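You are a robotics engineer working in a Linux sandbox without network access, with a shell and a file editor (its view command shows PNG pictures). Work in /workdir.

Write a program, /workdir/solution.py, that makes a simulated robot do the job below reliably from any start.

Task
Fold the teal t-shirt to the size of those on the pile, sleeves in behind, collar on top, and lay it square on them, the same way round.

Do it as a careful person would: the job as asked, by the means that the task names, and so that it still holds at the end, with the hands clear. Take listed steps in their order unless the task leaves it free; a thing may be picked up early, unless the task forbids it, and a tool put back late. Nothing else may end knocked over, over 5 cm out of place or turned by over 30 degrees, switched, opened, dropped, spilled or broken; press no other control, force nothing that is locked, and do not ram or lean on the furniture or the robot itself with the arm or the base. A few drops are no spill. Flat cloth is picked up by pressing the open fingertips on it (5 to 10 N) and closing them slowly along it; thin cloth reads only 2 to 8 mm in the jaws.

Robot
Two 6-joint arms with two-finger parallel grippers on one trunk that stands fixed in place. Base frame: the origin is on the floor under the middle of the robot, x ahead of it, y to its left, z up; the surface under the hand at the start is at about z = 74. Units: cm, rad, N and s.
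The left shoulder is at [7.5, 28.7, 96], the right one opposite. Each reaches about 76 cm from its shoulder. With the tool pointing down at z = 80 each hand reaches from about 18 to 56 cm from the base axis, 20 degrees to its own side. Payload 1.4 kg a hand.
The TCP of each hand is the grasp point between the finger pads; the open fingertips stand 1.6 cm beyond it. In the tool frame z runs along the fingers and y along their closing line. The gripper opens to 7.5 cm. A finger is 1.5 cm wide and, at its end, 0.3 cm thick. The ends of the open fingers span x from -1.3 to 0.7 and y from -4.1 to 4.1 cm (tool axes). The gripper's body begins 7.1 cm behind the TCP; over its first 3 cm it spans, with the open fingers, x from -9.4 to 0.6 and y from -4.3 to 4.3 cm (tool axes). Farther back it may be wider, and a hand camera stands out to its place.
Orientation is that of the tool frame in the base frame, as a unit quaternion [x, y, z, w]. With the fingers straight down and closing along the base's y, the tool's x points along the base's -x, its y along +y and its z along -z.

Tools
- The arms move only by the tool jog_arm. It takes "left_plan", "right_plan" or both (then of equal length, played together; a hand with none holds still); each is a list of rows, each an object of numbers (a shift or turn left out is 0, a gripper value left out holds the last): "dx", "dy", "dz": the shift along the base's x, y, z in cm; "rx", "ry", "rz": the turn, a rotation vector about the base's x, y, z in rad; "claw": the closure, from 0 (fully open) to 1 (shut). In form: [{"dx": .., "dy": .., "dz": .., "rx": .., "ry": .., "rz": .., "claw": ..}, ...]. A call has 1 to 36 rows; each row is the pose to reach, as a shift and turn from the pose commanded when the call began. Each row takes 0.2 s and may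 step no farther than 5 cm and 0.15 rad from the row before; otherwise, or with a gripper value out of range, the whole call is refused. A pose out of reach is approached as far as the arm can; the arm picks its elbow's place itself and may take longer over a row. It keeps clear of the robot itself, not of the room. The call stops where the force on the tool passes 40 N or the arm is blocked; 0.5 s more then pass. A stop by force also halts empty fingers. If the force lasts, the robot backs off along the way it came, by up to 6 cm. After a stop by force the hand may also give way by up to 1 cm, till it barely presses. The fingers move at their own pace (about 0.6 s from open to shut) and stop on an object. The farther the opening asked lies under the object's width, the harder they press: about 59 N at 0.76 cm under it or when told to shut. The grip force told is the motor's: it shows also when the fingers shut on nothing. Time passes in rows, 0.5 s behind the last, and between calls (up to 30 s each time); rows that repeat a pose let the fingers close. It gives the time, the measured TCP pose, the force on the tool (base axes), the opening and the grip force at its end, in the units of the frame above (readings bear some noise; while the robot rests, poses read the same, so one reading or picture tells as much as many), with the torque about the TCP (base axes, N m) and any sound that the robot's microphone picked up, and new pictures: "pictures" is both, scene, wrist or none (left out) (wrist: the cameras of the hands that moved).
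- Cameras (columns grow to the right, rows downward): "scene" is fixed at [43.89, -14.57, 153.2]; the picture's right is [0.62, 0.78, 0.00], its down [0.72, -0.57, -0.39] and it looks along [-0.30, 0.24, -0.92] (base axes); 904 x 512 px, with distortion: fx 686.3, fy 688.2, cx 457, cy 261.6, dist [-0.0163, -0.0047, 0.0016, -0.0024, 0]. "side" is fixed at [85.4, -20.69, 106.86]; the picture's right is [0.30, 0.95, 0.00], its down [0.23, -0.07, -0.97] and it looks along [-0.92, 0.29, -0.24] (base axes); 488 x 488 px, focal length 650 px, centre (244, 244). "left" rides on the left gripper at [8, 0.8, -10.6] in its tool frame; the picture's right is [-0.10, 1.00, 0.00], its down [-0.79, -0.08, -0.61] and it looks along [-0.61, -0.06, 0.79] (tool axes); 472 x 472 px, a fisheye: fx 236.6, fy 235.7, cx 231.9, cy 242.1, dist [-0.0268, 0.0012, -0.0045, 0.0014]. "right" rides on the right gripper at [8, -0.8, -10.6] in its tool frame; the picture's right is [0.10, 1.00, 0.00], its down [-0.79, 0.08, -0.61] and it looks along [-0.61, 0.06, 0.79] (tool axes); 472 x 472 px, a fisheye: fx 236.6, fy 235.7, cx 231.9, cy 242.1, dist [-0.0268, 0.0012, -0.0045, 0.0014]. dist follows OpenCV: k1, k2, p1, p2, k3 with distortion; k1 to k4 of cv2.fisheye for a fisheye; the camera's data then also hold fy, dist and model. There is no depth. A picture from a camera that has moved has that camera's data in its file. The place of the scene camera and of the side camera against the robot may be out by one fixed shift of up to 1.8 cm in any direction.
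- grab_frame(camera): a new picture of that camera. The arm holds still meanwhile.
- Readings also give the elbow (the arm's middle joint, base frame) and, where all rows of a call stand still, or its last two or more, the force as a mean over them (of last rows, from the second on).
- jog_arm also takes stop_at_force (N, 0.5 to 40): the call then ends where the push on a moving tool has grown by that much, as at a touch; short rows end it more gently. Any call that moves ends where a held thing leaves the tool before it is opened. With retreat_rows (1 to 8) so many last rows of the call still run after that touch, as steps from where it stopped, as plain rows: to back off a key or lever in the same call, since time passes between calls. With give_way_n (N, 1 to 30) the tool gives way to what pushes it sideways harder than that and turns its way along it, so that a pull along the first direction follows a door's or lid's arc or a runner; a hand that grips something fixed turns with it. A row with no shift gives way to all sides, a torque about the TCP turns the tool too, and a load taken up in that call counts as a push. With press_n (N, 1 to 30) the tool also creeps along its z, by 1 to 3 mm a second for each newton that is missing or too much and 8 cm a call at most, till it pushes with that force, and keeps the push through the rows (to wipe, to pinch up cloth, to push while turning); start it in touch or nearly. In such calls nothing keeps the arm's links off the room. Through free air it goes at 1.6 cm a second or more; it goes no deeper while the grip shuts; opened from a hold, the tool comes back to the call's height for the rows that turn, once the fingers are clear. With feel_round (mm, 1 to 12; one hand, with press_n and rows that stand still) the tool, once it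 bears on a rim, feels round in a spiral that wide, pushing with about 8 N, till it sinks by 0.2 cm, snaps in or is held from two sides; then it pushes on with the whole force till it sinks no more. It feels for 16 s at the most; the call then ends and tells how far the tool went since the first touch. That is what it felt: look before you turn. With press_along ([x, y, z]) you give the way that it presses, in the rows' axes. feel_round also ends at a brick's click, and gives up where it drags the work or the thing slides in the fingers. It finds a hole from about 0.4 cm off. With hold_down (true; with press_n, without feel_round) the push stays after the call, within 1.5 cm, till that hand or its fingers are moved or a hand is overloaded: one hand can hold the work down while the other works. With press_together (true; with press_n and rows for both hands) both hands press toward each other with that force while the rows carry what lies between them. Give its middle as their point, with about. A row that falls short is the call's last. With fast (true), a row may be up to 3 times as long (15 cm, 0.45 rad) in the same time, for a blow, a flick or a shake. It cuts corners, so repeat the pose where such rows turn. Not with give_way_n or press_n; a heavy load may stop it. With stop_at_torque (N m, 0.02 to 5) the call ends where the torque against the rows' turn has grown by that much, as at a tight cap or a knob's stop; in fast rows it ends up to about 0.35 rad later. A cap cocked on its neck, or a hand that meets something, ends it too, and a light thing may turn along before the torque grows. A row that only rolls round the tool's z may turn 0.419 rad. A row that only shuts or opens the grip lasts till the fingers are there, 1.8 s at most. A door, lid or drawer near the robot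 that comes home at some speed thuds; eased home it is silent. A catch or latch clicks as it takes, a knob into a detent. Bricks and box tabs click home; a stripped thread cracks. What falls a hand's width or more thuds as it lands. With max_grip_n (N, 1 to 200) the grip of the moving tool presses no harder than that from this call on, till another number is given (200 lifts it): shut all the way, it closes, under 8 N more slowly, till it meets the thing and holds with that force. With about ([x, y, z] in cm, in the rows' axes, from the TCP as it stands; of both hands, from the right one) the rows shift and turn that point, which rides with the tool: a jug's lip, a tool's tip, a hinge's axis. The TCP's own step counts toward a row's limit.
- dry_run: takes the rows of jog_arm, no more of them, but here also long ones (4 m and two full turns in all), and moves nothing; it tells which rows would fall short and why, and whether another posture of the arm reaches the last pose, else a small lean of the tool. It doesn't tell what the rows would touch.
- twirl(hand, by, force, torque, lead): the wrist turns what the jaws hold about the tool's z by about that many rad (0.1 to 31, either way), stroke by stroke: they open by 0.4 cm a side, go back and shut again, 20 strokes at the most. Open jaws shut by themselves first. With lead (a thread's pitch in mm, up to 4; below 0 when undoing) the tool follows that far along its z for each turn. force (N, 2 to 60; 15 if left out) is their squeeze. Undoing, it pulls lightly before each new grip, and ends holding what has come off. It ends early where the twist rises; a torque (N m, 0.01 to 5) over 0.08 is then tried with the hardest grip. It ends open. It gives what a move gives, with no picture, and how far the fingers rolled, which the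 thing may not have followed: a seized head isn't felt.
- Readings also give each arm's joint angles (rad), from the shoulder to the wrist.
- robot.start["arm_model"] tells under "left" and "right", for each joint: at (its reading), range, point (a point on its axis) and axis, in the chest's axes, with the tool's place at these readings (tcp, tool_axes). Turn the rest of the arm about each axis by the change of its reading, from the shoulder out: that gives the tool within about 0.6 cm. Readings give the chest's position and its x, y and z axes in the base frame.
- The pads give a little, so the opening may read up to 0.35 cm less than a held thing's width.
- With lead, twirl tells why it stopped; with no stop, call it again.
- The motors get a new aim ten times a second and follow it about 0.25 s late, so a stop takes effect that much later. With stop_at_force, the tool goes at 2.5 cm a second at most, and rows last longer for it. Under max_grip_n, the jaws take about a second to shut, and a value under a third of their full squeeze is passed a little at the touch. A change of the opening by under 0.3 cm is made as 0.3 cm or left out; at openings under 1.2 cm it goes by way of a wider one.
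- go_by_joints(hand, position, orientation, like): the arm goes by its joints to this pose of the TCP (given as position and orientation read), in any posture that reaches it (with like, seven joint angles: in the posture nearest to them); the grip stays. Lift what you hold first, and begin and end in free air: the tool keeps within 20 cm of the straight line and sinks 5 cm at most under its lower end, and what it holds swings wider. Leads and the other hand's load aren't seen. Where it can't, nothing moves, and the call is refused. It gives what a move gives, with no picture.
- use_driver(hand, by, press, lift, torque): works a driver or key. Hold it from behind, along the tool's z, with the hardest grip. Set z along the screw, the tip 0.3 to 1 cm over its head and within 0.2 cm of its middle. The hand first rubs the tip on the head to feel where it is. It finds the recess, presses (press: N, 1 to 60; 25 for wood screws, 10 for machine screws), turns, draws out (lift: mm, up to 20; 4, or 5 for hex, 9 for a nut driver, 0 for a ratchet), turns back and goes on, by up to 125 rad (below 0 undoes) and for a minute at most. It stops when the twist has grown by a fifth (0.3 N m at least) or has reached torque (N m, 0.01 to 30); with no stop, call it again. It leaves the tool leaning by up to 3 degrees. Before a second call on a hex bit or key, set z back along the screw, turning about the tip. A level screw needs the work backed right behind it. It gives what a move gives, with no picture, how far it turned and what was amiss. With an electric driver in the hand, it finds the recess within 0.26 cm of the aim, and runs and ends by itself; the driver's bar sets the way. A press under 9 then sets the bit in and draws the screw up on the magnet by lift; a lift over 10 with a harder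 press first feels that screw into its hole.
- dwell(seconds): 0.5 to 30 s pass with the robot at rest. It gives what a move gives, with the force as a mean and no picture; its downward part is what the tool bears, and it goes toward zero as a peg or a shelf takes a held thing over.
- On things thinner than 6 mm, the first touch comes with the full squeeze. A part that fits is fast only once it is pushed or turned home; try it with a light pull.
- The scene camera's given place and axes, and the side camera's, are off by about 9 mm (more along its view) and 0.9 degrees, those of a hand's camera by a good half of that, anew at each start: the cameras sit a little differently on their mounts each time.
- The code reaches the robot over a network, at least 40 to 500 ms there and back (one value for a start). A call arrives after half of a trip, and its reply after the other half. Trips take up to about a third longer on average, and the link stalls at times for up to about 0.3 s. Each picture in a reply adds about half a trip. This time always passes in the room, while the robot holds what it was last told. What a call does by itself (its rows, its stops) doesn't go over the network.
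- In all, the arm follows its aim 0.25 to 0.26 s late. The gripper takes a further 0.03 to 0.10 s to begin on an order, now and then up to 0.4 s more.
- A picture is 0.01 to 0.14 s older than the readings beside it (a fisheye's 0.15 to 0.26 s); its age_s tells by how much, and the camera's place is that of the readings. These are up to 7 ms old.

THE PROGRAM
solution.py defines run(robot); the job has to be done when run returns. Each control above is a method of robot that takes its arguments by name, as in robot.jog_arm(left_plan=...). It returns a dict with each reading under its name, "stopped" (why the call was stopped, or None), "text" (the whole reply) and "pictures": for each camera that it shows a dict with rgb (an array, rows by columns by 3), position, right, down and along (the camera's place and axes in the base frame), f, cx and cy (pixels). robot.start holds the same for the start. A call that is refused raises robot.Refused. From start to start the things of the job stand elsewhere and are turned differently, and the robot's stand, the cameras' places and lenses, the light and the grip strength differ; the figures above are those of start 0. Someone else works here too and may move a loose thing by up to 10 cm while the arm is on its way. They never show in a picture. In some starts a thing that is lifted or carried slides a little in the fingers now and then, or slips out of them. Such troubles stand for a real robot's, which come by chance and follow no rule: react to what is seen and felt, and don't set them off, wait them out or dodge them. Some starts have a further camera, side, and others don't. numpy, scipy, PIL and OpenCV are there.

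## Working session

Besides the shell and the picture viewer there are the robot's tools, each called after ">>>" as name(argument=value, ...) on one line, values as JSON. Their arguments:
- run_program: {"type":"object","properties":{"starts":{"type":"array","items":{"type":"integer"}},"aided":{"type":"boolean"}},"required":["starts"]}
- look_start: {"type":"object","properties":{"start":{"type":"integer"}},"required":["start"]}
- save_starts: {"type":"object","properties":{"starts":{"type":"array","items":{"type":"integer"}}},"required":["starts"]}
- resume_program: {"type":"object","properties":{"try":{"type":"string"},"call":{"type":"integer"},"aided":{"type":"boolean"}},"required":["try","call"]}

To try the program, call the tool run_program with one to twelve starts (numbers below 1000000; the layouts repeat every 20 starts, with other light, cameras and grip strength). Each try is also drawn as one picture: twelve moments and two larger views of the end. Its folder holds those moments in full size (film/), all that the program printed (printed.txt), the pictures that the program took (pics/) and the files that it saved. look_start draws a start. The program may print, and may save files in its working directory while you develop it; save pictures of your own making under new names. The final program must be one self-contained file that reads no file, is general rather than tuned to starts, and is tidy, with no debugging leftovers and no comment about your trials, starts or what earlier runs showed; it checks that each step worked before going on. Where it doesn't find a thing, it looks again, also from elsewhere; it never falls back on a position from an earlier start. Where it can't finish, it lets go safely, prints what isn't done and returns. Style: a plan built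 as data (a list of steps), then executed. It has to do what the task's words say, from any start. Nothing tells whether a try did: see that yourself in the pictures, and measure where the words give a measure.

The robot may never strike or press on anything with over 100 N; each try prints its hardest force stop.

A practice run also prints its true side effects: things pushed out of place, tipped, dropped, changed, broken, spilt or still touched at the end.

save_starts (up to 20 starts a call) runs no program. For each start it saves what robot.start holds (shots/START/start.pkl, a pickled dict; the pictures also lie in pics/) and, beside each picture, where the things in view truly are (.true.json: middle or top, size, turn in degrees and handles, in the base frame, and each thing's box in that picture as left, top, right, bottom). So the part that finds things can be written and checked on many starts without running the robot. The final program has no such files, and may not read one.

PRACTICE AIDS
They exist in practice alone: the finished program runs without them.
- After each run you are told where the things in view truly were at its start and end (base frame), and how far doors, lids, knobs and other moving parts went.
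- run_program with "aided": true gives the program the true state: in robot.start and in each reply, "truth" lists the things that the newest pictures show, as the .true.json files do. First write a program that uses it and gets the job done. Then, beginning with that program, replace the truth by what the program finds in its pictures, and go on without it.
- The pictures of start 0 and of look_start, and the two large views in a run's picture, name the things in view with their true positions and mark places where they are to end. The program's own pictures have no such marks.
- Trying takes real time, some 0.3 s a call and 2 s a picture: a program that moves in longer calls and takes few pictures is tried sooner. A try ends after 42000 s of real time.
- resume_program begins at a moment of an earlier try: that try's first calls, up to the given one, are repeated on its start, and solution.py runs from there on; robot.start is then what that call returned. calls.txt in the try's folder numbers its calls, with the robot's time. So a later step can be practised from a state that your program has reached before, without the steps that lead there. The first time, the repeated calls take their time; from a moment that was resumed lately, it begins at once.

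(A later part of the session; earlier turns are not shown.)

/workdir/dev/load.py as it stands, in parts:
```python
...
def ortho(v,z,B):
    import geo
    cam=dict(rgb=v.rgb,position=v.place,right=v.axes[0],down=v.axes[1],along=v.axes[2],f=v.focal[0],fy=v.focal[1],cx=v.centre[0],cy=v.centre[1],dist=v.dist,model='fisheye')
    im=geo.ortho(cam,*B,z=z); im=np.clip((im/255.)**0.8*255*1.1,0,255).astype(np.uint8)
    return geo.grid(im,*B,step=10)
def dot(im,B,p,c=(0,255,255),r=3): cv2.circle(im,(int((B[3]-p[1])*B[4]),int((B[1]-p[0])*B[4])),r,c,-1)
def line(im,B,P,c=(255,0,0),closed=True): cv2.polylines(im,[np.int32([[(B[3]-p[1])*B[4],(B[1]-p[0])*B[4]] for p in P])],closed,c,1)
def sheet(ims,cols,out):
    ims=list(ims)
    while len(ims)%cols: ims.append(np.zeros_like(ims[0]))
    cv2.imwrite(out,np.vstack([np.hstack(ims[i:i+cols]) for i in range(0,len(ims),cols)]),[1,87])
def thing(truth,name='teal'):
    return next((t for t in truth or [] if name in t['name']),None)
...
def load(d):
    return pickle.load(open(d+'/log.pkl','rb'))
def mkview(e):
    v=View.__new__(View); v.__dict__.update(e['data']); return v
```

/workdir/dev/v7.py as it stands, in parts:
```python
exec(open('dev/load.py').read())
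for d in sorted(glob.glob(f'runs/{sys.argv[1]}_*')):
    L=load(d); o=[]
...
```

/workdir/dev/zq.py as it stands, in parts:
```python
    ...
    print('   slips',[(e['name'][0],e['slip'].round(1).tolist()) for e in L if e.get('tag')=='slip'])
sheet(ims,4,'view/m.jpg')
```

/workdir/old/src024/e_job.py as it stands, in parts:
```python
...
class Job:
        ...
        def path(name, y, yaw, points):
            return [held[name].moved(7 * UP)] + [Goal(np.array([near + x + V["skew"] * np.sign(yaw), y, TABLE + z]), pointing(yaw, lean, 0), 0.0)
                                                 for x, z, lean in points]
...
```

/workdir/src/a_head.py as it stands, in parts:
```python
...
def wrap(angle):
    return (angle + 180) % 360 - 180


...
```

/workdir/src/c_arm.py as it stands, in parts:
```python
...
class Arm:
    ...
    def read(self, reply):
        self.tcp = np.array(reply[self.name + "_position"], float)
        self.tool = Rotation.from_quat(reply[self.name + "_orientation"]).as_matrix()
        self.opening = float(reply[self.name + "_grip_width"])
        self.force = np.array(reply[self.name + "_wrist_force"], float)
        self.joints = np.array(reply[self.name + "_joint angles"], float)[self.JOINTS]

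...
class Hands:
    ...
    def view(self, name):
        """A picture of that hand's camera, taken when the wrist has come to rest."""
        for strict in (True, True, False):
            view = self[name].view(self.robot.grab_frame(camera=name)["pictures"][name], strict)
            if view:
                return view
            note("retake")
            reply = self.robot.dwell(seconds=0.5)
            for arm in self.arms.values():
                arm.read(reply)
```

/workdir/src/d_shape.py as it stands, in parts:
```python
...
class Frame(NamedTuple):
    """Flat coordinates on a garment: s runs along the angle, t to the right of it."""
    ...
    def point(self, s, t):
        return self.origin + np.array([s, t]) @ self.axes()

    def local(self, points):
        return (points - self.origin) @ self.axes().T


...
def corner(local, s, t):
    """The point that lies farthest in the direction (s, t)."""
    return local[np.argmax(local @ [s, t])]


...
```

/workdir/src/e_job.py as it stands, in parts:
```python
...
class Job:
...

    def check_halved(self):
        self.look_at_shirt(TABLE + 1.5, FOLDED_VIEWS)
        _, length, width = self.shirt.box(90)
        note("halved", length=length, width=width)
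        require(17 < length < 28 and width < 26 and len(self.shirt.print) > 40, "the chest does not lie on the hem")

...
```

View /workdir/view/f.jpg

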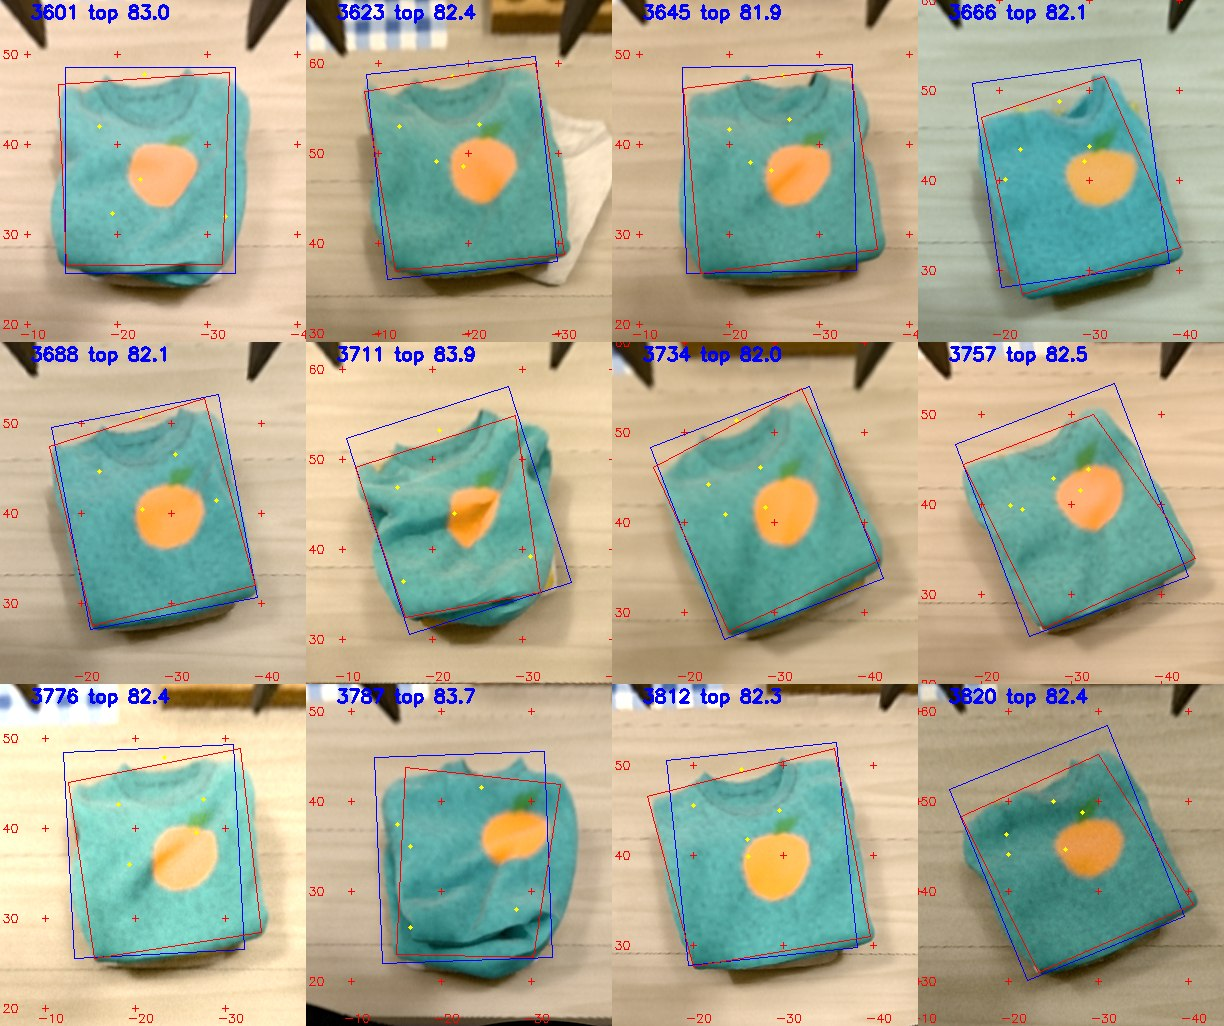

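```bash
cd /workdir && cat dev/load.py; ls runs/025_start3688 runs/025_start3688/film | head -40; cat > dev/tr.py <<'E'
exec(open('dev/load.py').read())
L=load(glob.glob('runs/*'+sys.argv[1])[-1])
trs=[x['reply'].get('truth') for x in L if 'reply' in x and x['reply'].get('truth')]
for t in trs[-1]: print(t)
E
python dev/tr.py 025_start3623
```

```text
import sys,pickle,glob,time,os,json
sys.path.insert(0,'dev')
exec(''.join(open(f).read() for f in sorted(glob.glob('src/[a-e]_*.py'))))
np.set_printoptions(precision=1,suppress=True,linewidth=200)
def ortho(v,z,B):
    import geo
    cam=dict(rgb=v.rgb,position=v.place,right=v.axes[0],down=v.axes[1],along=v.axes[2],f=v.focal[0],fy=v.focal[1],cx=v.centre[0],cy=v.centre[1],dist=v.dist,model='fisheye')
    im=geo.ortho(cam,*B,z=z); im=np.clip((im/255.)**0.8*255*1.1,0,255).astype(np.uint8)
    return geo.grid(im,*B,step=10)
def dot(im,B,p,c=(0,255,255),r=3): cv2.circle(im,(int((B[3]-p[1])*B[4]),int((B[1]-p[0])*B[4])),r,c,-1)
def line(im,B,P,c=(255,0,0),closed=True): cv2.polylines(im,[np.int32([[(B[3]-p[1])*B[4],(B[1]-p[0])*B[4]] for p in P])],closed,c,1)
def sheet(ims,cols,out):
    ims=list(ims)
    while len(ims)%cols: ims.append(np.zeros_like(ims[0]))
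    cv2.imwrite(out,np.vstack([np.hstack(ims[i:i+cols]) for i in range(0,len(ims),cols)]),[1,87])
def thing(truth,name='teal'):
    return next((t for t in truth or [] if name in t['name']),None)
import solution as _S
def load(d):
    return pickle.load(open(d+'/log.pkl','rb'))
def mkview(e):
    v=View.__new__(View); v.__dict__.update(e['data']); return v
runs/025_start3688:
calls.txt
film
film.png
log.pkl
log.txt
pics
printed.txt
solution.py

runs/025_start3688/film:
00_0s.png
01_12s.png
02_33s.png
03_46s.png
04_59s.png
05_72s.png
06_82s.png
07_95s.png
08_106s.png
09_112s.png
10_125s.png
11_133s.png
{'name': 'teal t-shirt', 'centre': [44.7, -34.3, 79.5], 'corners': [[49.9, -48.3, 78.5], [59.1, -31.8, 80.0], [41.4, -21.6, 80.1], [31.1, -37.5, 79.2]], 'top_z': 82.4, 'own_corners': [[53.7, -32.2, 79.3], [48.3, -39.2, 79.1], [48.1, -32.9, 78.7], [45.8, -34.9, 79.1]], 'lies_open': 0.31, 'neck': [54.5, -40.2, 78.3]}
{'name': 'folded yellow t-shirt', 'centre': [45.7, -34.5, 77.1], 'size': [18.9, 22.9, 2.1], 'yaw': -123.0, 'tilt': 0, 'foot_top_z': [76.1, 78.2]}
{'name': 'folded white t-shirt', 'centre': [47.2, -34.5, 75.0], 'size': [18.9, 22.9, 2.1], 'yaw': -121.0, 'tilt': 0, 'foot_top_z': [73.8, 76.2]}
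{'name': 'wooden cruet stand', 'centre': [73.6, -34.0, 75.3], 'size': [22.4, 8.0, 2.6], 'yaw': 90.0, 'tilt': 0, 'foot_top_z': [74.0, 76.6]}
```

```bash
cd /workdir && cat > dev/sl.py <<'E'
exec(open('dev/load.py').read())
# sl.py RUN: both slabs after each slide (frame of the yellow one)
for d in sorted(glob.glob(f'runs/{sys.argv[1]}_*'),key=lambda d:int(d.split('start')[-1])):
    if not os.path.exists(d+'/log.pkl'): continue
    L=load(d); o=[]; last=None; first=None; pend=None
    for e in L:
        if e.get('tag')=='chosen' and 'slide' in e['where']: pend=(e['where'][:4],e['choice'])
        if e.get('tag')=='miss' and 'slide' in e['where']: pass
        tr=e.get('reply',{}).get('truth')
        if e['kind']=='grab_frame' and tr and thing(tr,'yellow t') and thing(tr,'white t'):
            y,w=thing(tr,'yellow t'),thing(tr,'white t'); cur=(tuple(y['centre'][:2]),y['yaw'],tuple(w['centre'][:2]),w['yaw'])
            if first is None: first=cur
            if cur!=last and (last is None or pend):
                F=Frame(np.array(y['centre'][:2]),y['yaw']+90)
                o.append('%s Y(%.1f,%.1f,%d) W-Y(%.1f,%.1f,%d)'%(pend or '',*y['centre'][:2],wrap(y['yaw']+90),*F.local(np.array(w['centre'][:2])),wrap(w['yaw']-y['yaw']))); pend=None
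                last=cur
    print(d[-4:],' | '.join(o),'|| end off Y %.1f W %.1f'%(np.linalg.norm(np.subtract(last[0],first[0])),np.linalg.norm(np.subtract(last[2],first[2]))))
E
python dev/sl.py 025; python dev/sl.py 024
```

```text
3601  Y(37.7,-45.8,11) W-Y(0.2,-1.0,-2) | ('brin', [0, 6]) Y(36.0,-30.6,18) W-Y(-0.3,-0.1,-1) | ('brin', [0, 25]) Y(37.1,-23.7,0) W-Y(-0.6,0.6,-1) | ('put_', [0, 25]) Y(39.4,-44.2,7) W-Y(-0.5,-1.9,5) || end off Y 2.3 W 2.6
3623  Y(48.0,-37.9,-32) W-Y(-0.6,-0.6,-2) | ('brin', [0, 0]) Y(47.7,-23.6,9) W-Y(0.3,8.8,-27) | ('brin', [0, 0]) Y(47.3,-22.7,11) W-Y(0.3,9.6,-29) | ('brin', [0, 25]) Y(48.3,-19.3,6) W-Y(0.2,9.2,-29) | ('put_', [0, 0]) Y(45.7,-34.5,-33) W-Y(1.3,-0.8,2) || end off Y 4.1 W 2.7
3645  Y(36.0,-27.9,-2) W-Y(-0.1,-0.1,-3) | ('brin', [0, 25]) Y(37.2,-24.5,1) W-Y(-0.4,0.2,-2) | ('put_', [0, 25]) Y(37.1,-27.0,-2) W-Y(-0.3,0.3,-3) || end off Y 1.4 W 1.0
3666  Y(44.9,-46.7,-5) W-Y(-0.2,0.1,-3) | ('brin', [0, 0]) Y(40.7,-28.0,8) W-Y(0.6,-0.3,0) | ('put_', [0, 25]) Y(45.5,-45.2,-7) W-Y(0.2,0.2,1) || end off Y 1.6 W 1.7
3688  Y(38.4,-49.8,-15) W-Y(-0.2,-0.1,-2) | ('brin', [0, 6]) Y(40.1,-28.2,11) W-Y(0.2,-0.5,-1) || end off Y 21.7 W 22.0
3711  Y(50.4,-49.9,3) W-Y(0.1,-0.4,-2) | ('brin', [0, 0]) Y(45.1,-27.8,5) W-Y(1.0,2.5,-6) | ('brin', [0, 0]) Y(44.3,-23.0,18) W-Y(1.2,1.8,-6) | ('put_', [0, 25]) Y(49.8,-48.6,1) W-Y(1.5,-0.6,3) || end off Y 1.4 W 1.7
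3734  Y(42.6,-34.2,22) W-Y(-0.0,-0.4,-3) | ('brin', [0, 6]) Y(41.0,-29.2,21) W-Y(-0.2,0.0,-1) | ('put_', [0, 25]) Y(42.6,-32.3,20) W-Y(-0.2,0.2,0) || end off Y 1.9 W 1.3
3757  Y(40.4,-47.6,16) W-Y(0.0,-0.8,-2) | ('brin', [0, 0]) Y(39.3,-30.1,21) W-Y(-0.1,0.4,-2) | ('put_', [0, 25]) Y(44.1,-44.6,18) W-Y(-0.1,-0.0,-2) || end off Y 4.8 W 4.4
3776  Y(38.2,-41.2,14) W-Y(0.0,-0.9,-2) | ('brin', [0, 15]) Y(36.5,-28.8,15) W-Y(-0.1,-0.5,-2) | ('brin', [0, 25]) Y(36.6,-24.7,4) W-Y(0.0,0.0,-2) | ('brin', [0, 25]) Y(37.4,-22.1,3) W-Y(-0.1,0.1,-2) | ('put_', [0, 25]) Y(40.1,-39.3,10) W-Y(-0.5,-1.4,5) || end off Y 2.7 W 2.7
3787  Y(32.5,-40.8,19) W-Y(-0.0,-0.5,-3) | ('brin', [0, 15]) Y(31.7,-29.8,4) W-Y(-0.1,-0.0,-1) | ('brin', [0, 25]) Y(33.7,-22.5,2) W-Y(-0.1,0.1,-1) | ('put_', [0, 25]) Y(35.0,-41.9,21) W-Y(-0.3,0.3,0) || end off Y 2.7 W 3.2
3812  Y(38.1,-39.6,-14) W-Y(-0.1,-0.2,-2) | ('brin', [0, 25]) Y(40.1,-27.7,6) W-Y(-0.0,0.1,-3) | ('put_', [0, 25]) Y(39.1,-38.3,-15) W-Y(-0.4,0.5,-3) || end off Y 1.6 W 0.9
3820  Y(45.3,-38.8,-12) W-Y(-0.2,0.0,-2) | ('brin', [0, 6]) Y(44.5,-27.6,19) W-Y(0.1,0.1,-5) | ('brin', [0, 25]) Y(44.2,-26.6,22) W-Y(0.1,0.4,-5) | ('put_', [0, 15]) Y(45.4,-36.1,-17) W-Y(-0.9,-2.7,12) | ('put_', [0, 25]) Y(44.2,-39.9,-20) W-Y(-0.8,-2.5,11) || end off Y 1.6 W 1.7
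3364  Y(38.6,-40.8,12) W-Y(0.1,-0.9,-2) | ('brin', [0, 15]) Y(37.2,-30.4,18) W-Y(-0.2,-0.4,-2) | ('brin', [0, 25]) Y(36.6,-27.3,6) W-Y(-0.1,-0.6,-1) | ('brin', [0, 25]) Y(36.5,-24.9,5) W-Y(-0.1,-0.6,-1) || end off Y 16.0 W 15.8
3389  Y(47.8,-35.4,13) W-Y(0.1,-0.9,-2) | ('brin', [0, 0]) Y(44.6,-26.4,24) W-Y(-0.3,0.4,-2) || end off Y 9.6 W 8.2
3412  Y(38.1,-39.6,-14) W-Y(-0.1,-0.2,-2) | ('brin', [0, 25]) Y(39.6,-28.7,10) W-Y(0.2,-1.1,-3) || end off Y 11.0 W 11.9
3435  Y(40.2,-36.1,-1) W-Y(-0.2,-0.1,-3) | ('brin', [0, 25]) Y(40.0,-28.4,11) W-Y(0.2,-1.1,-3) || end off Y 7.7 W 8.7
3442  Y(42.2,-40.6,6) W-Y(0.1,-0.7,-3) | ('brin', [0, 6]) Y(40.7,-28.5,10) W-Y(0.2,-0.5,0) | ('brin', [0, 25]) Y(40.6,-27.7,10) W-Y(0.1,-0.6,0) || end off Y 13.0 W 12.9
3476  Y(38.2,-41.2,14) W-Y(0.0,-0.9,-2) || end off Y 0.0 W 0.0
3498  Y(41.9,-34.5,6) W-Y(0.1,-0.7,-2) | ('brin', [0, 15]) Y(41.2,-29.6,20) W-Y(-0.1,-0.4,-2) | ('brin', [0, 25]) Y(41.0,-28.9,20) W-Y(-0.1,-0.4,-1) || end off Y 5.7 W 5.3
3500  Y(45.3,-38.8,-12) W-Y(-0.2,0.0,-2) | ('brin', [0, 6]) Y(44.7,-27.6,19) W-Y(0.2,-0.3,-5) | ('brin', [0, 15]) Y(44.4,-26.4,25) W-Y(0.0,0.2,-5) || end off Y 12.4 W 12.2
3533  Y(45.6,-40.3,-1) W-Y(-0.2,-0.2,-2) | ('brin', [0, 0]) Y(42.3,-28.6,22) W-Y(-0.1,0.3,-2) || end off Y 12.2 W 11.6
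3559  Y(40.2,-39.7,-22) W-Y(-0.5,-0.7,-2) | ('brin', [0, 15]) Y(41.6,-29.2,13) W-Y(0.1,-0.5,-5) | ('brin', [0, 25]) Y(41.5,-28.0,19) W-Y(0.0,-0.3,-4) || end off Y 11.8 W 11.3
3570  Y(45.3,-40.6,16) W-Y(0.1,-0.7,-2) | ('brin', [0, 0]) Y(40.9,-28.9,21) W-Y(-0.1,0.3,-2) || end off Y 12.5 W 11.5
3587  Y(32.5,-40.8,19) W-Y(-0.0,-0.5,-3) | ('brin', [0, 15]) Y(31.4,-30.1,5) W-Y(-0.1,-0.3,-1) | ('brin', [0, 25]) Y(33.7,-21.8,2) W-Y(-0.2,-0.0,0) || end off Y 19.0 W 18.5
```

```bash
cd /workdir && cat > dev/hm.py <<'E'
exec(open('dev/load.py').read())
# hm.py RUN: the halved shirt before the carry, pinch spots (red), true hem corners (yellow), strip's outline shifted by the drag (white)
ims=[]
for d in sorted(glob.glob(f'runs/{sys.argv[1]}_*'),key=lambda d:int(d.split('start')[-1])):
    if not os.path.exists(d+'/log.pkl'): continue
    L=load(d); K=[i for i,e in enumerate(L) if e.get('tag')=='carry']
    if not K: continue
    k=K[0]; c=L[k]; i=max(i for i,e in enumerate(L[:k]) if e['kind']=='view' and 'check_halved' in e['where'])
    box=Frame(np.array(c['box'][0]),c['box'][1]); o=np.round(box.origin); B=[o[0]-16,o[0]+16,o[1]-16,o[1]+17,9]
    im=ortho(mkview(L[i]),75.5,B); t=thing(L[i-1]['reply'].get('truth'))
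    own=box.local(np.array(t['own_corners'])[:,:2])
    for p in t['own_corners'][:2]: dot(im,B,p,r=3)
    for p in t['own_corners'][2:]: dot(im,B,p,(255,255,255),r=2)
    sp={h:np.array(v) for h,v in c['spots'].items()}
    for h in sp: dot(im,B,box.point(*sp[h]),(0,0,255),3)
    line(im,B,t['corners'],(0,0,255))
    st=[e for e in L[:k] if e.get('tag')=='strip'][-1]
    j=next(j for j in range(k,len(L)) if L[j].get('tag')=='held'); 
    print(d[-4:],'len %.1f w %.1f'%(c['length'],c['width']),'spots',sp['left'],sp['right'],'hem',own[0],own[1],'strip',np.round(st['length'],1),np.array(st['widths']),'held',np.round(list(L[j]['widths'].values()),2),'slip',[np.array(e['slip']) for e in L[k:j] if e.get('tag')=='slip'])
    cv2.putText(im,d[-4:],(30,18),0,0.6,(255,0,0),2); ims.append(im)
sheet(ims,4,'view/m.jpg')
E
python dev/hm.py 025
```

```text
3601 len 22.2 w 21.2 spots [ 4.5 -7.7] [4.1 8.3] hem [ 6.3 -4.5] [6.3 3.4] strip 43.0 [18.7 18.5 18.8 18.5 19.1] held [0.6 0.5] slip [array([ 0.5, -1.1, -0.6]), array([0.3, 0.4, 0.1])]
3623 len 22.8 w 20.8 spots [ 3.7 -7.7] [3.3 8.4] hem [ 6.1 -5.9] [5.5 2.1] strip 43.1 [18.8 18.7 18.8 18.9 18.9] held [0.8 0.6] slip [array([ 0.3, -0.9, -0.3]), array([0.5, 1. , 0. ])]
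3645 len 22.2 w 21.4 spots [ 4.5 -7.5] [4.1 8.4] hem [ 6.  -3.5] [6.6 2.7] strip 44.0 [19.1 18.8 18.6 18.6 18.4] held [0.4 0.7] slip [array([ 0.1, -1.5, -1.3]), array([ 0.1, -0.1,  0.3])]
3666 len 24.1 w 19.0 spots [ 1.7 -6.8] [1.3 7.3] hem [ 5.  -4.1] [5.4 2.5] strip 43.6 [17.4 17.3 17.1 17.7 18.3] held [0.7 0.5] slip [array([ 0.3, -0.6, -0.3]), array([0.3, 0.5, 0. ])]
3688 len 22.2 w 19.4 spots [ 4.5 -6.9] [4.1 7.3] hem [ 6.6 -4.2] [6.6 3.3] strip 43.2 [18.3 17.7 17.4 18.3 19.3] held [0.7 0.7] slip [array([ 0.4, -0.7, -0.9]), array([ 0.3, -0. ,  0.4])]
3711 len 23.0 w 20.5 spots [ 3.3 -7.6] [2.9 8.2] hem [ 5.7 -4.4] [5.5 3. ] strip 43.7 [19.1 19.1 18.5 18.9 18.9] held [0.7 0.6] slip [array([ 0.4, -0.7, -0.6]), array([ 0.2,  0.8, -0. ])]
3734 len 22.3 w 20.0 spots [ 4.4 -7.3] [4.  7.9] hem [ 6.3 -4.9] [6.3 2.2] strip 43.4 [18.6 18.4 18.1 18.2 18.8] held [0.5 0.6] slip [array([ 0.4, -1.4, -1.1]), array([0.3, 0.4, 0.1])]
3757 len 23.8 w 19.5 spots [ 2.1 -7.1] [1.7 7.5] hem [ 5.6 -3.8] [4.6 3.1] strip 43.2 [18.  18.1 18.2 18.3 18.6] held [0.4 0.6] slip [array([ 1.1, -0.5, -0.6]), array([0. , 0.9, 0.1])]
3776 len 22.2 w 20.2 spots [ 4.4 -7.2] [4.  8.1] hem [ 6.9 -2.4] [6.5 5.5] strip 43.4 [18.1 18.1 18.3 18.5 18.9] held [0.4 0.8] slip [array([ 0.5, -1.4, -1.5]), array([0.1, 0.5, 0.5])]
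3787 len 23.5 w 20.2 spots [ 2.5 -7.3] [2.1 7.9] hem [ 5.6 -3.9] [4.6 2.2] strip 43.9 [18.8 18.9 18.9 18.9 18.8] held [0.7 0.5] slip [array([ 0.3, -0.6, -0.4]), array([ 0.4,  0.5, -0. ])]
3812 len 22.5 w 21.2 spots [ 4.1 -8.2] [3.7 8.4] hem [ 7.3 -4.9] [6.  2.5] strip 43.7 [19.6 19.6 19.3 19.  18.7] held [0.4 0.6] slip [array([ 0.3, -1. , -0.8]), array([ 0.7, -0. , -0. ])]
3820 len 23.6 w 20.3 spots [ 2.3 -7.3] [1.9 8.1] hem [ 5.5 -4. ] [4.9 4. ] strip 43.5 [17.5 17.8 18.2 18.  18.5] held [0.6 0.8] slip [array([ 0.6, -1.1, -0.5]), array([0.3, 0.9, 0.1])]
```

View /workdir/view/m.jpg

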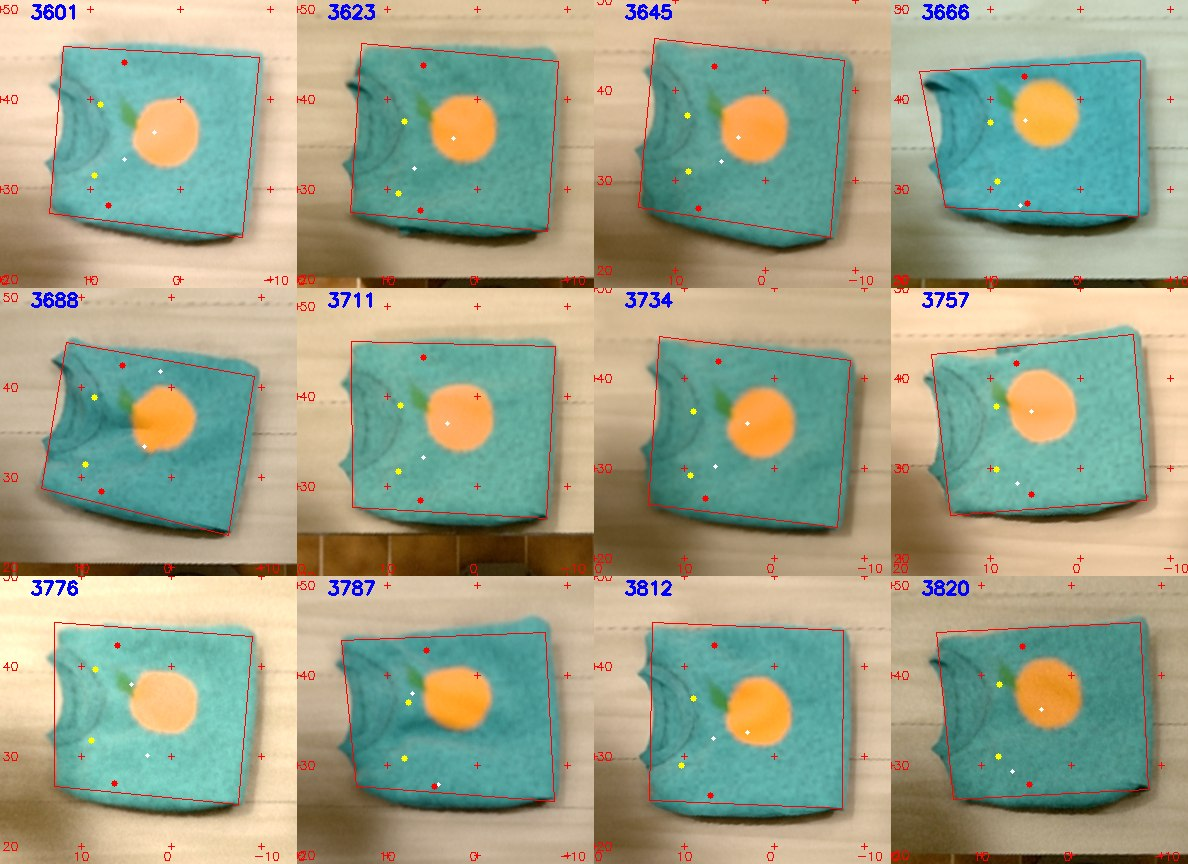

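```bash
cd /workdir && cat > dev/hd.py <<'E'
exec(open('dev/load.py').read())
# hd.py RUNS: true pinch (model) against the hidden hem layer's edges
for run in sys.argv[1:]:
  for d in sorted(glob.glob(f'runs/{run}_*'),key=lambda d:int(d.split('start')[-1])):
    if not os.path.exists(d+'/log.pkl'): continue
    L=load(d); K=[i for i,e in enumerate(L) if e.get('tag')=='held' and 'carry' in e['where']]
    H=[i for i,e in enumerate(L) if e.get('tag')=='half']
    if not K or not H: continue
    k=K[0]; c=[e for e in L[:k] if e.get('tag')=='carry'][-1]
    tr=lambda i: next(thing(x['reply'].get('truth')) for x in L[:i][::-1] if 'reply' in x and thing(x['reply'].get('truth')))
    t0=tr(H[0]); ic=max(i for i,e in enumerate(L[:k]) if e.get('tag')=='carry'); t1=tr(ic)
    F0=Frame(np.array(t0['centre'][:2]),90); cs=F0.local(np.array(t0['corners'])[:,:2]); own0=F0.local(np.array(t0['own_corners'])[:2,:2])
    hn,hf=corner(cs,1,-1),corner(cs,1,1); a=np.linalg.norm(own0[0]-hn); b=np.linalg.norm(own0[1]-hf)
    box=Frame(np.array(c['box'][0]),c['box'][1]); own=box.local(np.array(t1['own_corners'])[:2,:2]); cs=box.local(np.array(t1['corners'])[:,:2])
    sp={h:np.array(v) for h,v in c['spots'].items()}
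    z=[]; w=[]
    for e in L[k:]:
        if e['kind']=='jog_arm' and 'carry' in e['where'] and e['reply']['right_position'][2]>88 and thing(e['reply'].get('truth')):
            r=e['reply']; o=np.array(thing(r['truth'])['own_corners']); z=[r['left_position'][2]-o[0,2],r['right_position'][2]-o[1,2]]; w=[r['left_grip_width'],r['right_grip_width']]; break
    ch=[e['choice'] for e in L[:k] if e.get('tag')=='chosen'][-1:]
    W=list(L[k]['widths'].values())
    if z: print(d[5:8],d[-4:],'a %.1f b %.1f'%(a,b),'| L in %.1f down %.1f w %.2f>%.2f sag %2.0f'%(sp['left'][1]-(own[0,1]-a),own[0,0]-sp['left'][0],W[0],w[0],z[0]),'| R in %.1f (top %.1f) down %.1f w %.2f>%.2f sag %2.0f'%(own[1,1]+b-sp['right'][1],corner(cs,1,1)[1]-sp['right'][1],own[1,0]-sp['right'][0],W[1],w[1],z[1]),'DROP' if max(z)>8 else '',ch)
E
python dev/hd.py 023 024 025
```

```text
023 3124 a 5.6 b 7.6 | L in 0.5 down 1.5 w 0.39>0.36 sag 17 | R in 1.5 (top 1.0) down 1.7 w 0.72>0.69 sag  6 DROP [[[-160, 28], [-15, 24]]]
023 3149 a 5.6 b 6.7 | L in 0.0 down 0.5 w 0.65>0.61 sag  4 | R in 1.2 (top 1.7) down 0.4 w 0.71>0.71 sag 14 DROP [[[-160, 28], [-15, 24]]]
023 3172 a 5.6 b 7.0 | L in -1.6 down 3.9 w 0.41>0.41 sag 20 | R in 1.5 (top 1.3) down 2.3 w 0.69>0.69 sag  6 DROP [[[-160, 28], [-15, 24]]]
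023 3195 a 5.8 b 6.6 | L in 0.4 down 1.6 w 0.46>0.45 sag  3 | R in 0.7 (top 1.7) down 2.1 w 0.68>0.65 sag  4  [[[-180, 28], [0, 24]]]
023 3202 a 5.5 b 5.0 | L in 0.6 down 1.4 w 0.43>0.43 sag 15 | R in -0.7 (top 2.8) down 0.7 w 0.70>0.67 sag  5 DROP [[[-145, 28], [-35, 24]]]
023 3236 a 5.6 b 7.8 | L in -2.4 down 2.1 w 0.36>0.36 sag 22 | R in 3.5 (top 5.6) down 0.4 w 0.88>0.83 sag  8 DROP [[[-160, 28], [-15, 24]]]
023 3258 a 5.5 b 5.6 | L in 0.9 down 2.0 w 0.79>0.76 sag  4 | R in 0.7 (top 2.6) down 2.1 w 0.79>0.79 sag  3  [[[-160, 28], [-15, 24]]]
023 3260 a 5.4 b 7.1 | L in -0.7 down -0.8 w 0.79>0.76 sag  2 | R in 1.7 (top 1.7) down -1.2 w 0.76>0.73 sag  3  [[[-145, 28], [-35, 24]]]
023 3319 a 5.4 b 5.8 | L in 1.2 down 1.3 w 0.39>0.39 sag  3 | R in -2.4 (top 1.0) down 1.0 w 0.39>0.39 sag 21 DROP [[[-160, 28], [-15, 24]]]
023 3330 a 5.5 b 7.6 | L in 1.0 down 1.8 w 0.40>0.40 sag  3 | R in 1.1 (top 2.7) down 1.7 w 0.52>0.52 sag 12 DROP [[[-160, 28], [-15, 24]]]
024 3364 a 4.3 b 4.6 | L in 1.4 down 2.5 w 0.70>0.68 sag  4 | R in 2.0 (top 2.1) down 1.3 w 0.65>0.65 sag  3  [[[-160, 28], [-15, 24]]]
024 3389 a 4.8 b 5.3 | L in 2.2 down 1.3 w 0.68>0.66 sag  0 | R in 1.7 (top 3.0) down 1.0 w 0.84>0.76 sag  4  [[[-160, 28], [-15, 24]]]
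024 3412 a 2.2 b 4.4 | L in 2.5 down 2.8 w 0.71>0.71 sag  1 | R in 2.7 (top 2.9) down 1.9 w 0.86>0.84 sag  3  [[[-160, 28], [-15, 24]]]
024 3435 a 5.0 b 5.8 | L in 2.9 down 1.7 w 1.20>0.72 sag  0 | R in 1.2 (top 2.9) down 1.5 w 0.56>0.44 sag  2  [[[-145, 28], [-35, 24]]]
024 3442 a 5.1 b 3.6 | L in 1.7 down 2.0 w 0.95>0.76 sag  2 | R in 0.7 (top 1.2) down 2.1 w 0.53>0.49 sag  3  [[[-145, 28], [-35, 24]]]
024 3498 a 5.4 b 4.3 | L in 1.0 down 2.0 w 0.57>0.49 sag  3 | R in 0.2 (top 0.7) down 1.7 w 0.53>0.53 sag  3  [[[-160, 28], [-15, 24]]]
024 3500 a 4.2 b 5.2 | L in 1.7 down 1.5 w 0.62>0.62 sag  2 | R in 1.8 (top 2.6) down 0.5 w 0.47>0.47 sag 14 DROP [[[-160, 28], [-15, 24]]]
024 3533 a 4.9 b 6.3 | L in 2.6 down -0.1 w 0.77>0.77 sag  2 | R in -1.3 (top 3.7) down 0.1 w 0.58>0.50 sag 13 DROP [[[-160, 28], [-15, 24]]]
024 3559 a 4.5 b 3.8 | L in 1.8 down 1.1 w 0.42>0.42 sag  3 | R in -0.1 (top 2.2) down 0.6 w 0.64>0.61 sag  4  [[[-165, 32], [-10, 28]]]
024 3570 a 4.6 b 4.7 | L in 1.6 down 1.7 w 1.78>0.66 sag  1 | R in 0.7 (top 1.7) down 0.6 w 0.73>0.69 sag  3  [[[-145, 28], [-35, 24]]]
024 3587 a 4.8 b 6.5 | L in 2.2 down -0.3 w 0.53>0.45 sag 22 | R in 0.7 (top 1.1) down -0.8 w 0.88>0.85 sag  1 DROP [[[-160, 28], [-15, 24]]]
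025 3601 a 5.4 b 4.0 | L in 2.2 down 1.8 w 0.61>0.59 sag  2 | R in -0.9 (top 1.1) down 2.2 w 0.45>0.43 sag 20 DROP [[[-160, 28], [-15, 24]]]
025 3623 a 4.5 b 6.0 | L in 2.7 down 2.4 w 0.81>0.78 sag  4 | R in -0.2 (top 2.5) down 2.2 w 0.62>0.62 sag  4  [[[-165, 32], [-10, 28]]]
025 3645 a 5.5 b 5.5 | L in 1.6 down 1.5 w 0.44>0.44 sag  2 | R in -0.2 (top 2.5) down 2.5 w 0.73>0.73 sag  4  [[[-160, 28], [-15, 24]]]
025 3666 a 4.4 b 6.0 | L in 1.8 down 3.2 w 0.73>0.70 sag  4 | R in 1.2 (top 1.2) down 4.1 w 0.49>0.49 sag  3  [[[-160, 28], [-15, 24]]]
025 3688 a 5.4 b 4.5 | L in 2.7 down 2.2 w 0.71>0.70 sag  3 | R in 0.5 (top 1.6) down 2.6 w 0.74>0.72 sag  3  [[[-160, 28], [-15, 24]]]
025 3711 a 4.8 b 6.5 | L in 1.6 down 2.4 w 0.69>0.63 sag  3 | R in 1.3 (top 1.9) down 2.6 w 0.60>0.48 sag 14 DROP [[[-145, 28], [-35, 24]]]
025 3734 a 4.1 b 5.8 | L in 1.7 down 1.8 w 0.49>0.49 sag  4 | R in 0.1 (top 2.3) down 2.3 w 0.61>0.61 sag  3  [[[-160, 28], [-15, 24]]]
025 3757 a 4.4 b 6.4 | L in 1.1 down 3.5 w 0.41>0.41 sag  6 | R in 2.0 (top 2.3) down 2.9 w 0.58>0.51 sag  4  [[[-165, 32], [-10, 28]]]
025 3776 a 5.3 b 4.5 | L in 0.5 down 2.5 w 0.43>0.42 sag  4 | R in 1.9 (top 2.5) down 2.5 w 0.79>0.77 sag  4  [[[-160, 28], [-15, 24]]]
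025 3787 a 4.5 b 6.0 | L in 1.2 down 3.1 w 0.69>0.68 sag  6 | R in 0.4 (top 1.9) down 2.5 w 0.45>0.45 sag 13 DROP [[[-165, 32], [-10, 28]]]
025 3812 a 4.5 b 5.7 | L in 1.2 down 3.2 w 0.43>0.43 sag  4 | R in -0.1 (top 2.5) down 2.3 w 0.60>0.53 sag  3  [[[-160, 28], [-15, 24]]]
025 3820 a 4.4 b 5.0 | L in 1.1 down 3.2 w 0.63>0.60 sag  5 | R in 0.9 (top 2.2) down 3.0 w 0.75>0.69 sag  4  [[[-160, 28], [-15, 24]]]
```

```bash
cd /workdir && for s in 3688 3623 3820 3601; do echo == $s; grep -A1 "slide_pile" runs/025_start$s/log.txt | grep -v dry | grep -v '^--' | cut -c1-220; done; cat runs/025_start3688/printed.txt | tail -5
```

```text
== 3688
51 jog_arm bring_pile_near/slide_pile/move/jog t=86.9 real=1337 stop=None | r n=20 p=[37.26, -60.92, 77.77] F=[1.1, -0.2, 0.0] w=7.5 g=0.0
  # miss {'right': [-0.42, 0.29, -0.16]}
52 jog_arm bring_pile_near/slide_pile/move/jog t=91.7 real=1359 stop=None | r n=21 p=[43.46, -39.23, 86.91] F=[-0.7, 0.2, -0.4] w=7.5 g=0.2
  # miss {'right': [0.17, 0.09, 0.12]}
69 jog_arm put_pile_back/slide_pile/move/jog t=124.5 real=2105 stop=None | r n=19 p=[39.02, -15.71, 77.49] F=[1.4, 0.9, 1.0] w=7.49 g=0.0
  # miss {'right': [-0.59, -0.42, -0.11]}
70 jog_arm put_pile_back/slide_pile/move/jog t=129.3 real=2204 stop=None | r n=21 p=[44.0, -36.74, 86.46] F=[0.0, -0.4, -2.0] w=7.49 g=0.0
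  # miss {'right': [0.11, 0.04, 0.13]}
== 3623
40 jog_arm bring_pile_near/slide_pile/move/jog t=84.5 real=1283 stop=None | r n=23 p=[45.26, -52.92, 77.82] F=[0.5, -0.6, 0.4] w=7.48 g=0.1
  # miss {'right': [-0.37, 0.31, -0.27]}
41 jog_arm bring_pile_near/slide_pile/move/jog t=89.5 real=1303 stop=None | r n=21 p=[56.24, -34.24, 88.31] F=[1.9, 0.3, -0.5] w=7.48 g=0.0
  # miss {'right': [0.14, 0.31, 0.39]}
45 jog_arm bring_pile_near/slide_pile/move/jog t=98.0 real=1325 stop=None | r n=16 p=[54.5, -35.86, 78.22] F=[0.5, -0.5, 1.8] w=7.5 g=0.2
  # miss {'right': [-0.91, 0.0, -0.17]}
46 jog_arm bring_pile_near/slide_pile/move/jog t=101.6 real=1338 stop=None | r n=14 p=[56.33, -32.48, 87.66] F=[-0.7, -0.7, -0.5] w=7.48 g=0.1
  # miss {'right': [-0.14, 0.08, -0.3]}
50 jog_arm bring_pile_near/slide_pile/move/jog t=110.7 real=1363 stop=None | r n=18 p=[48.79, -36.53, 77.55] F=[-1.0, 0.7, 1.9] w=7.48 g=0.1
  # miss {'right': [-0.58, 0.13, 0.21]}
51 jog_arm bring_pile_near/slide_pile/move/jog t=114.1 real=1375 stop=None | r n=13 p=[49.04, -34.56, 86.23] F=[-0.4, 0.3, -1.4] w=7.48 g=0.1
  # miss {'right': [0.04, 0.1, -0.22]}
70 jog_arm put_pile_back/slide_pile/move/jog t=155.0 real=2238 stop=None | r n=18 p=[47.39, -5.17, 77.82] F=[-0.2, -0.7, 0.8] w=7.5 g=0.0
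  # miss {'right': [-0.56, -0.33, -0.48]}
71 jog_arm put_pile_back/slide_pile/move/jog t=160.1 real=2313 stop=None | r n=21 p=[55.61, -27.09, 87.37] F=[-0.6, 0.1, -0.9] w=7.5 g=0.0
  # miss {'right': [-0.21, -0.21, -0.39]}
== 3820
40 jog_arm bring_pile_near/slide_pile/move/jog t=85.1 real=1342 stop=None | r n=19 p=[46.14, -53.18, 77.61] F=[0.9, -0.1, 1.0] w=7.44 g=0.1
  # miss {'right': [-0.58, 0.39, -0.17]}
41 jog_arm bring_pile_near/slide_pile/move/jog t=89.4 real=1358 stop=None | r n=17 p=[52.45, -38.19, 86.48] F=[-1.3, -0.1, -0.7] w=7.44 g=0.1
  # miss {'right': [0.15, -0.34, -0.28]}
45 jog_arm bring_pile_near/slide_pile/move/jog t=98.5 real=1381 stop=None | r n=16 p=[47.68, -41.43, 77.17] F=[0.3, -0.1, -0.1] w=7.44 g=0.0
  # miss {'right': [-0.45, 0.03, 0.07]}
46 jog_arm bring_pile_near/slide_pile/move/jog t=102.0 real=1393 stop=None | r n=13 p=[48.21, -39.8, 85.45] F=[0.3, 0.2, -2.4] w=7.44 g=0.1
  # miss {'right': [0.77, -0.27, -0.73]}
67 jog_arm put_pile_back/slide_pile/move/jog t=146.4 real=2262 stop=None | r n=20 p=[42.08, -11.59, 77.45] F=[0.0, -0.1, 1.0] w=7.5 g=0.1
  # miss {'right': [-0.58, -0.5, -0.37]}
68 jog_arm put_pile_back/slide_pile/move/jog t=150.9 real=2323 stop=None | r n=18 p=[52.51, -25.68, 86.3] F=[0.1, -0.8, -1.1] w=7.5 g=0.1
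  # miss {'right': [-0.09, 0.17, -0.43]}
73 jog_arm put_pile_back/slide_pile/move/jog t=161.3 real=2343 stop=None | r n=17 p=[43.72, -20.77, 77.28] F=[-0.2, -0.5, 0.0] w=7.5 g=0.1
  # miss {'right': [-0.33, -0.15, 0.04]}
74 jog_arm put_pile_back/slide_pile/move/jog t=164.8 real=2379 stop=None | r n=13 p=[43.46, -23.34, 86.22] F=[-0.3, -0.2, -1.0] w=7.5 g=0.0
  # miss {'right': [0.12, 0.06, -0.18]}
== 3601
40 jog_arm bring_pile_near/slide_pile/move/jog t=76.1 real=1201 stop=None | r n=17 p=[37.04, -58.98, 77.71] F=[0.2, 0.9, 0.3] w=7.49 g=0.1
  # miss {'right': [-0.48, 0.3, -0.07]}
41 jog_arm bring_pile_near/slide_pile/move/jog t=81.0 real=1222 stop=None | r n=21 p=[40.36, -42.14, 86.82] F=[0.8, -0.7, -1.4] w=7.49 g=0.1
  # miss {'right': [0.17, 0.06, 0.04]}
45 jog_arm bring_pile_near/slide_pile/move/jog t=89.4 real=1246 stop=None | r n=17 p=[34.19, -45.3, 77.81] F=[1.1, 0.6, 0.8] w=7.49 g=0.1
  # miss {'right': [-0.32, 0.25, 0.06]}
46 jog_arm bring_pile_near/slide_pile/move/jog t=93.5 real=1261 stop=None | r n=17 p=[31.46, -36.46, 86.96] F=[1.0, 0.6, -1.6] w=7.49 g=0.1
  # miss {'right': [0.23, -0.1, 0.11]}
63 jog_arm put_pile_back/slide_pile/move/jog t=129.4 real=2015 stop=None | r n=18 p=[35.85, -10.76, 77.19] F=[-0.4, -0.1, 1.1] w=7.51 g=0.1
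  # miss {'right': [-0.15, -0.42, -0.02]}
64 jog_arm put_pile_back/slide_pile/move/jog t=134.3 real=2133 stop=None | r n=21 p=[34.81, -32.63, 86.51] F=[0.0, -0.4, -1.7] w=7.51 g=0.0
  # miss {'right': [0.36, -0.32, 0.43]}
The shirt lies folded on the pile.
```

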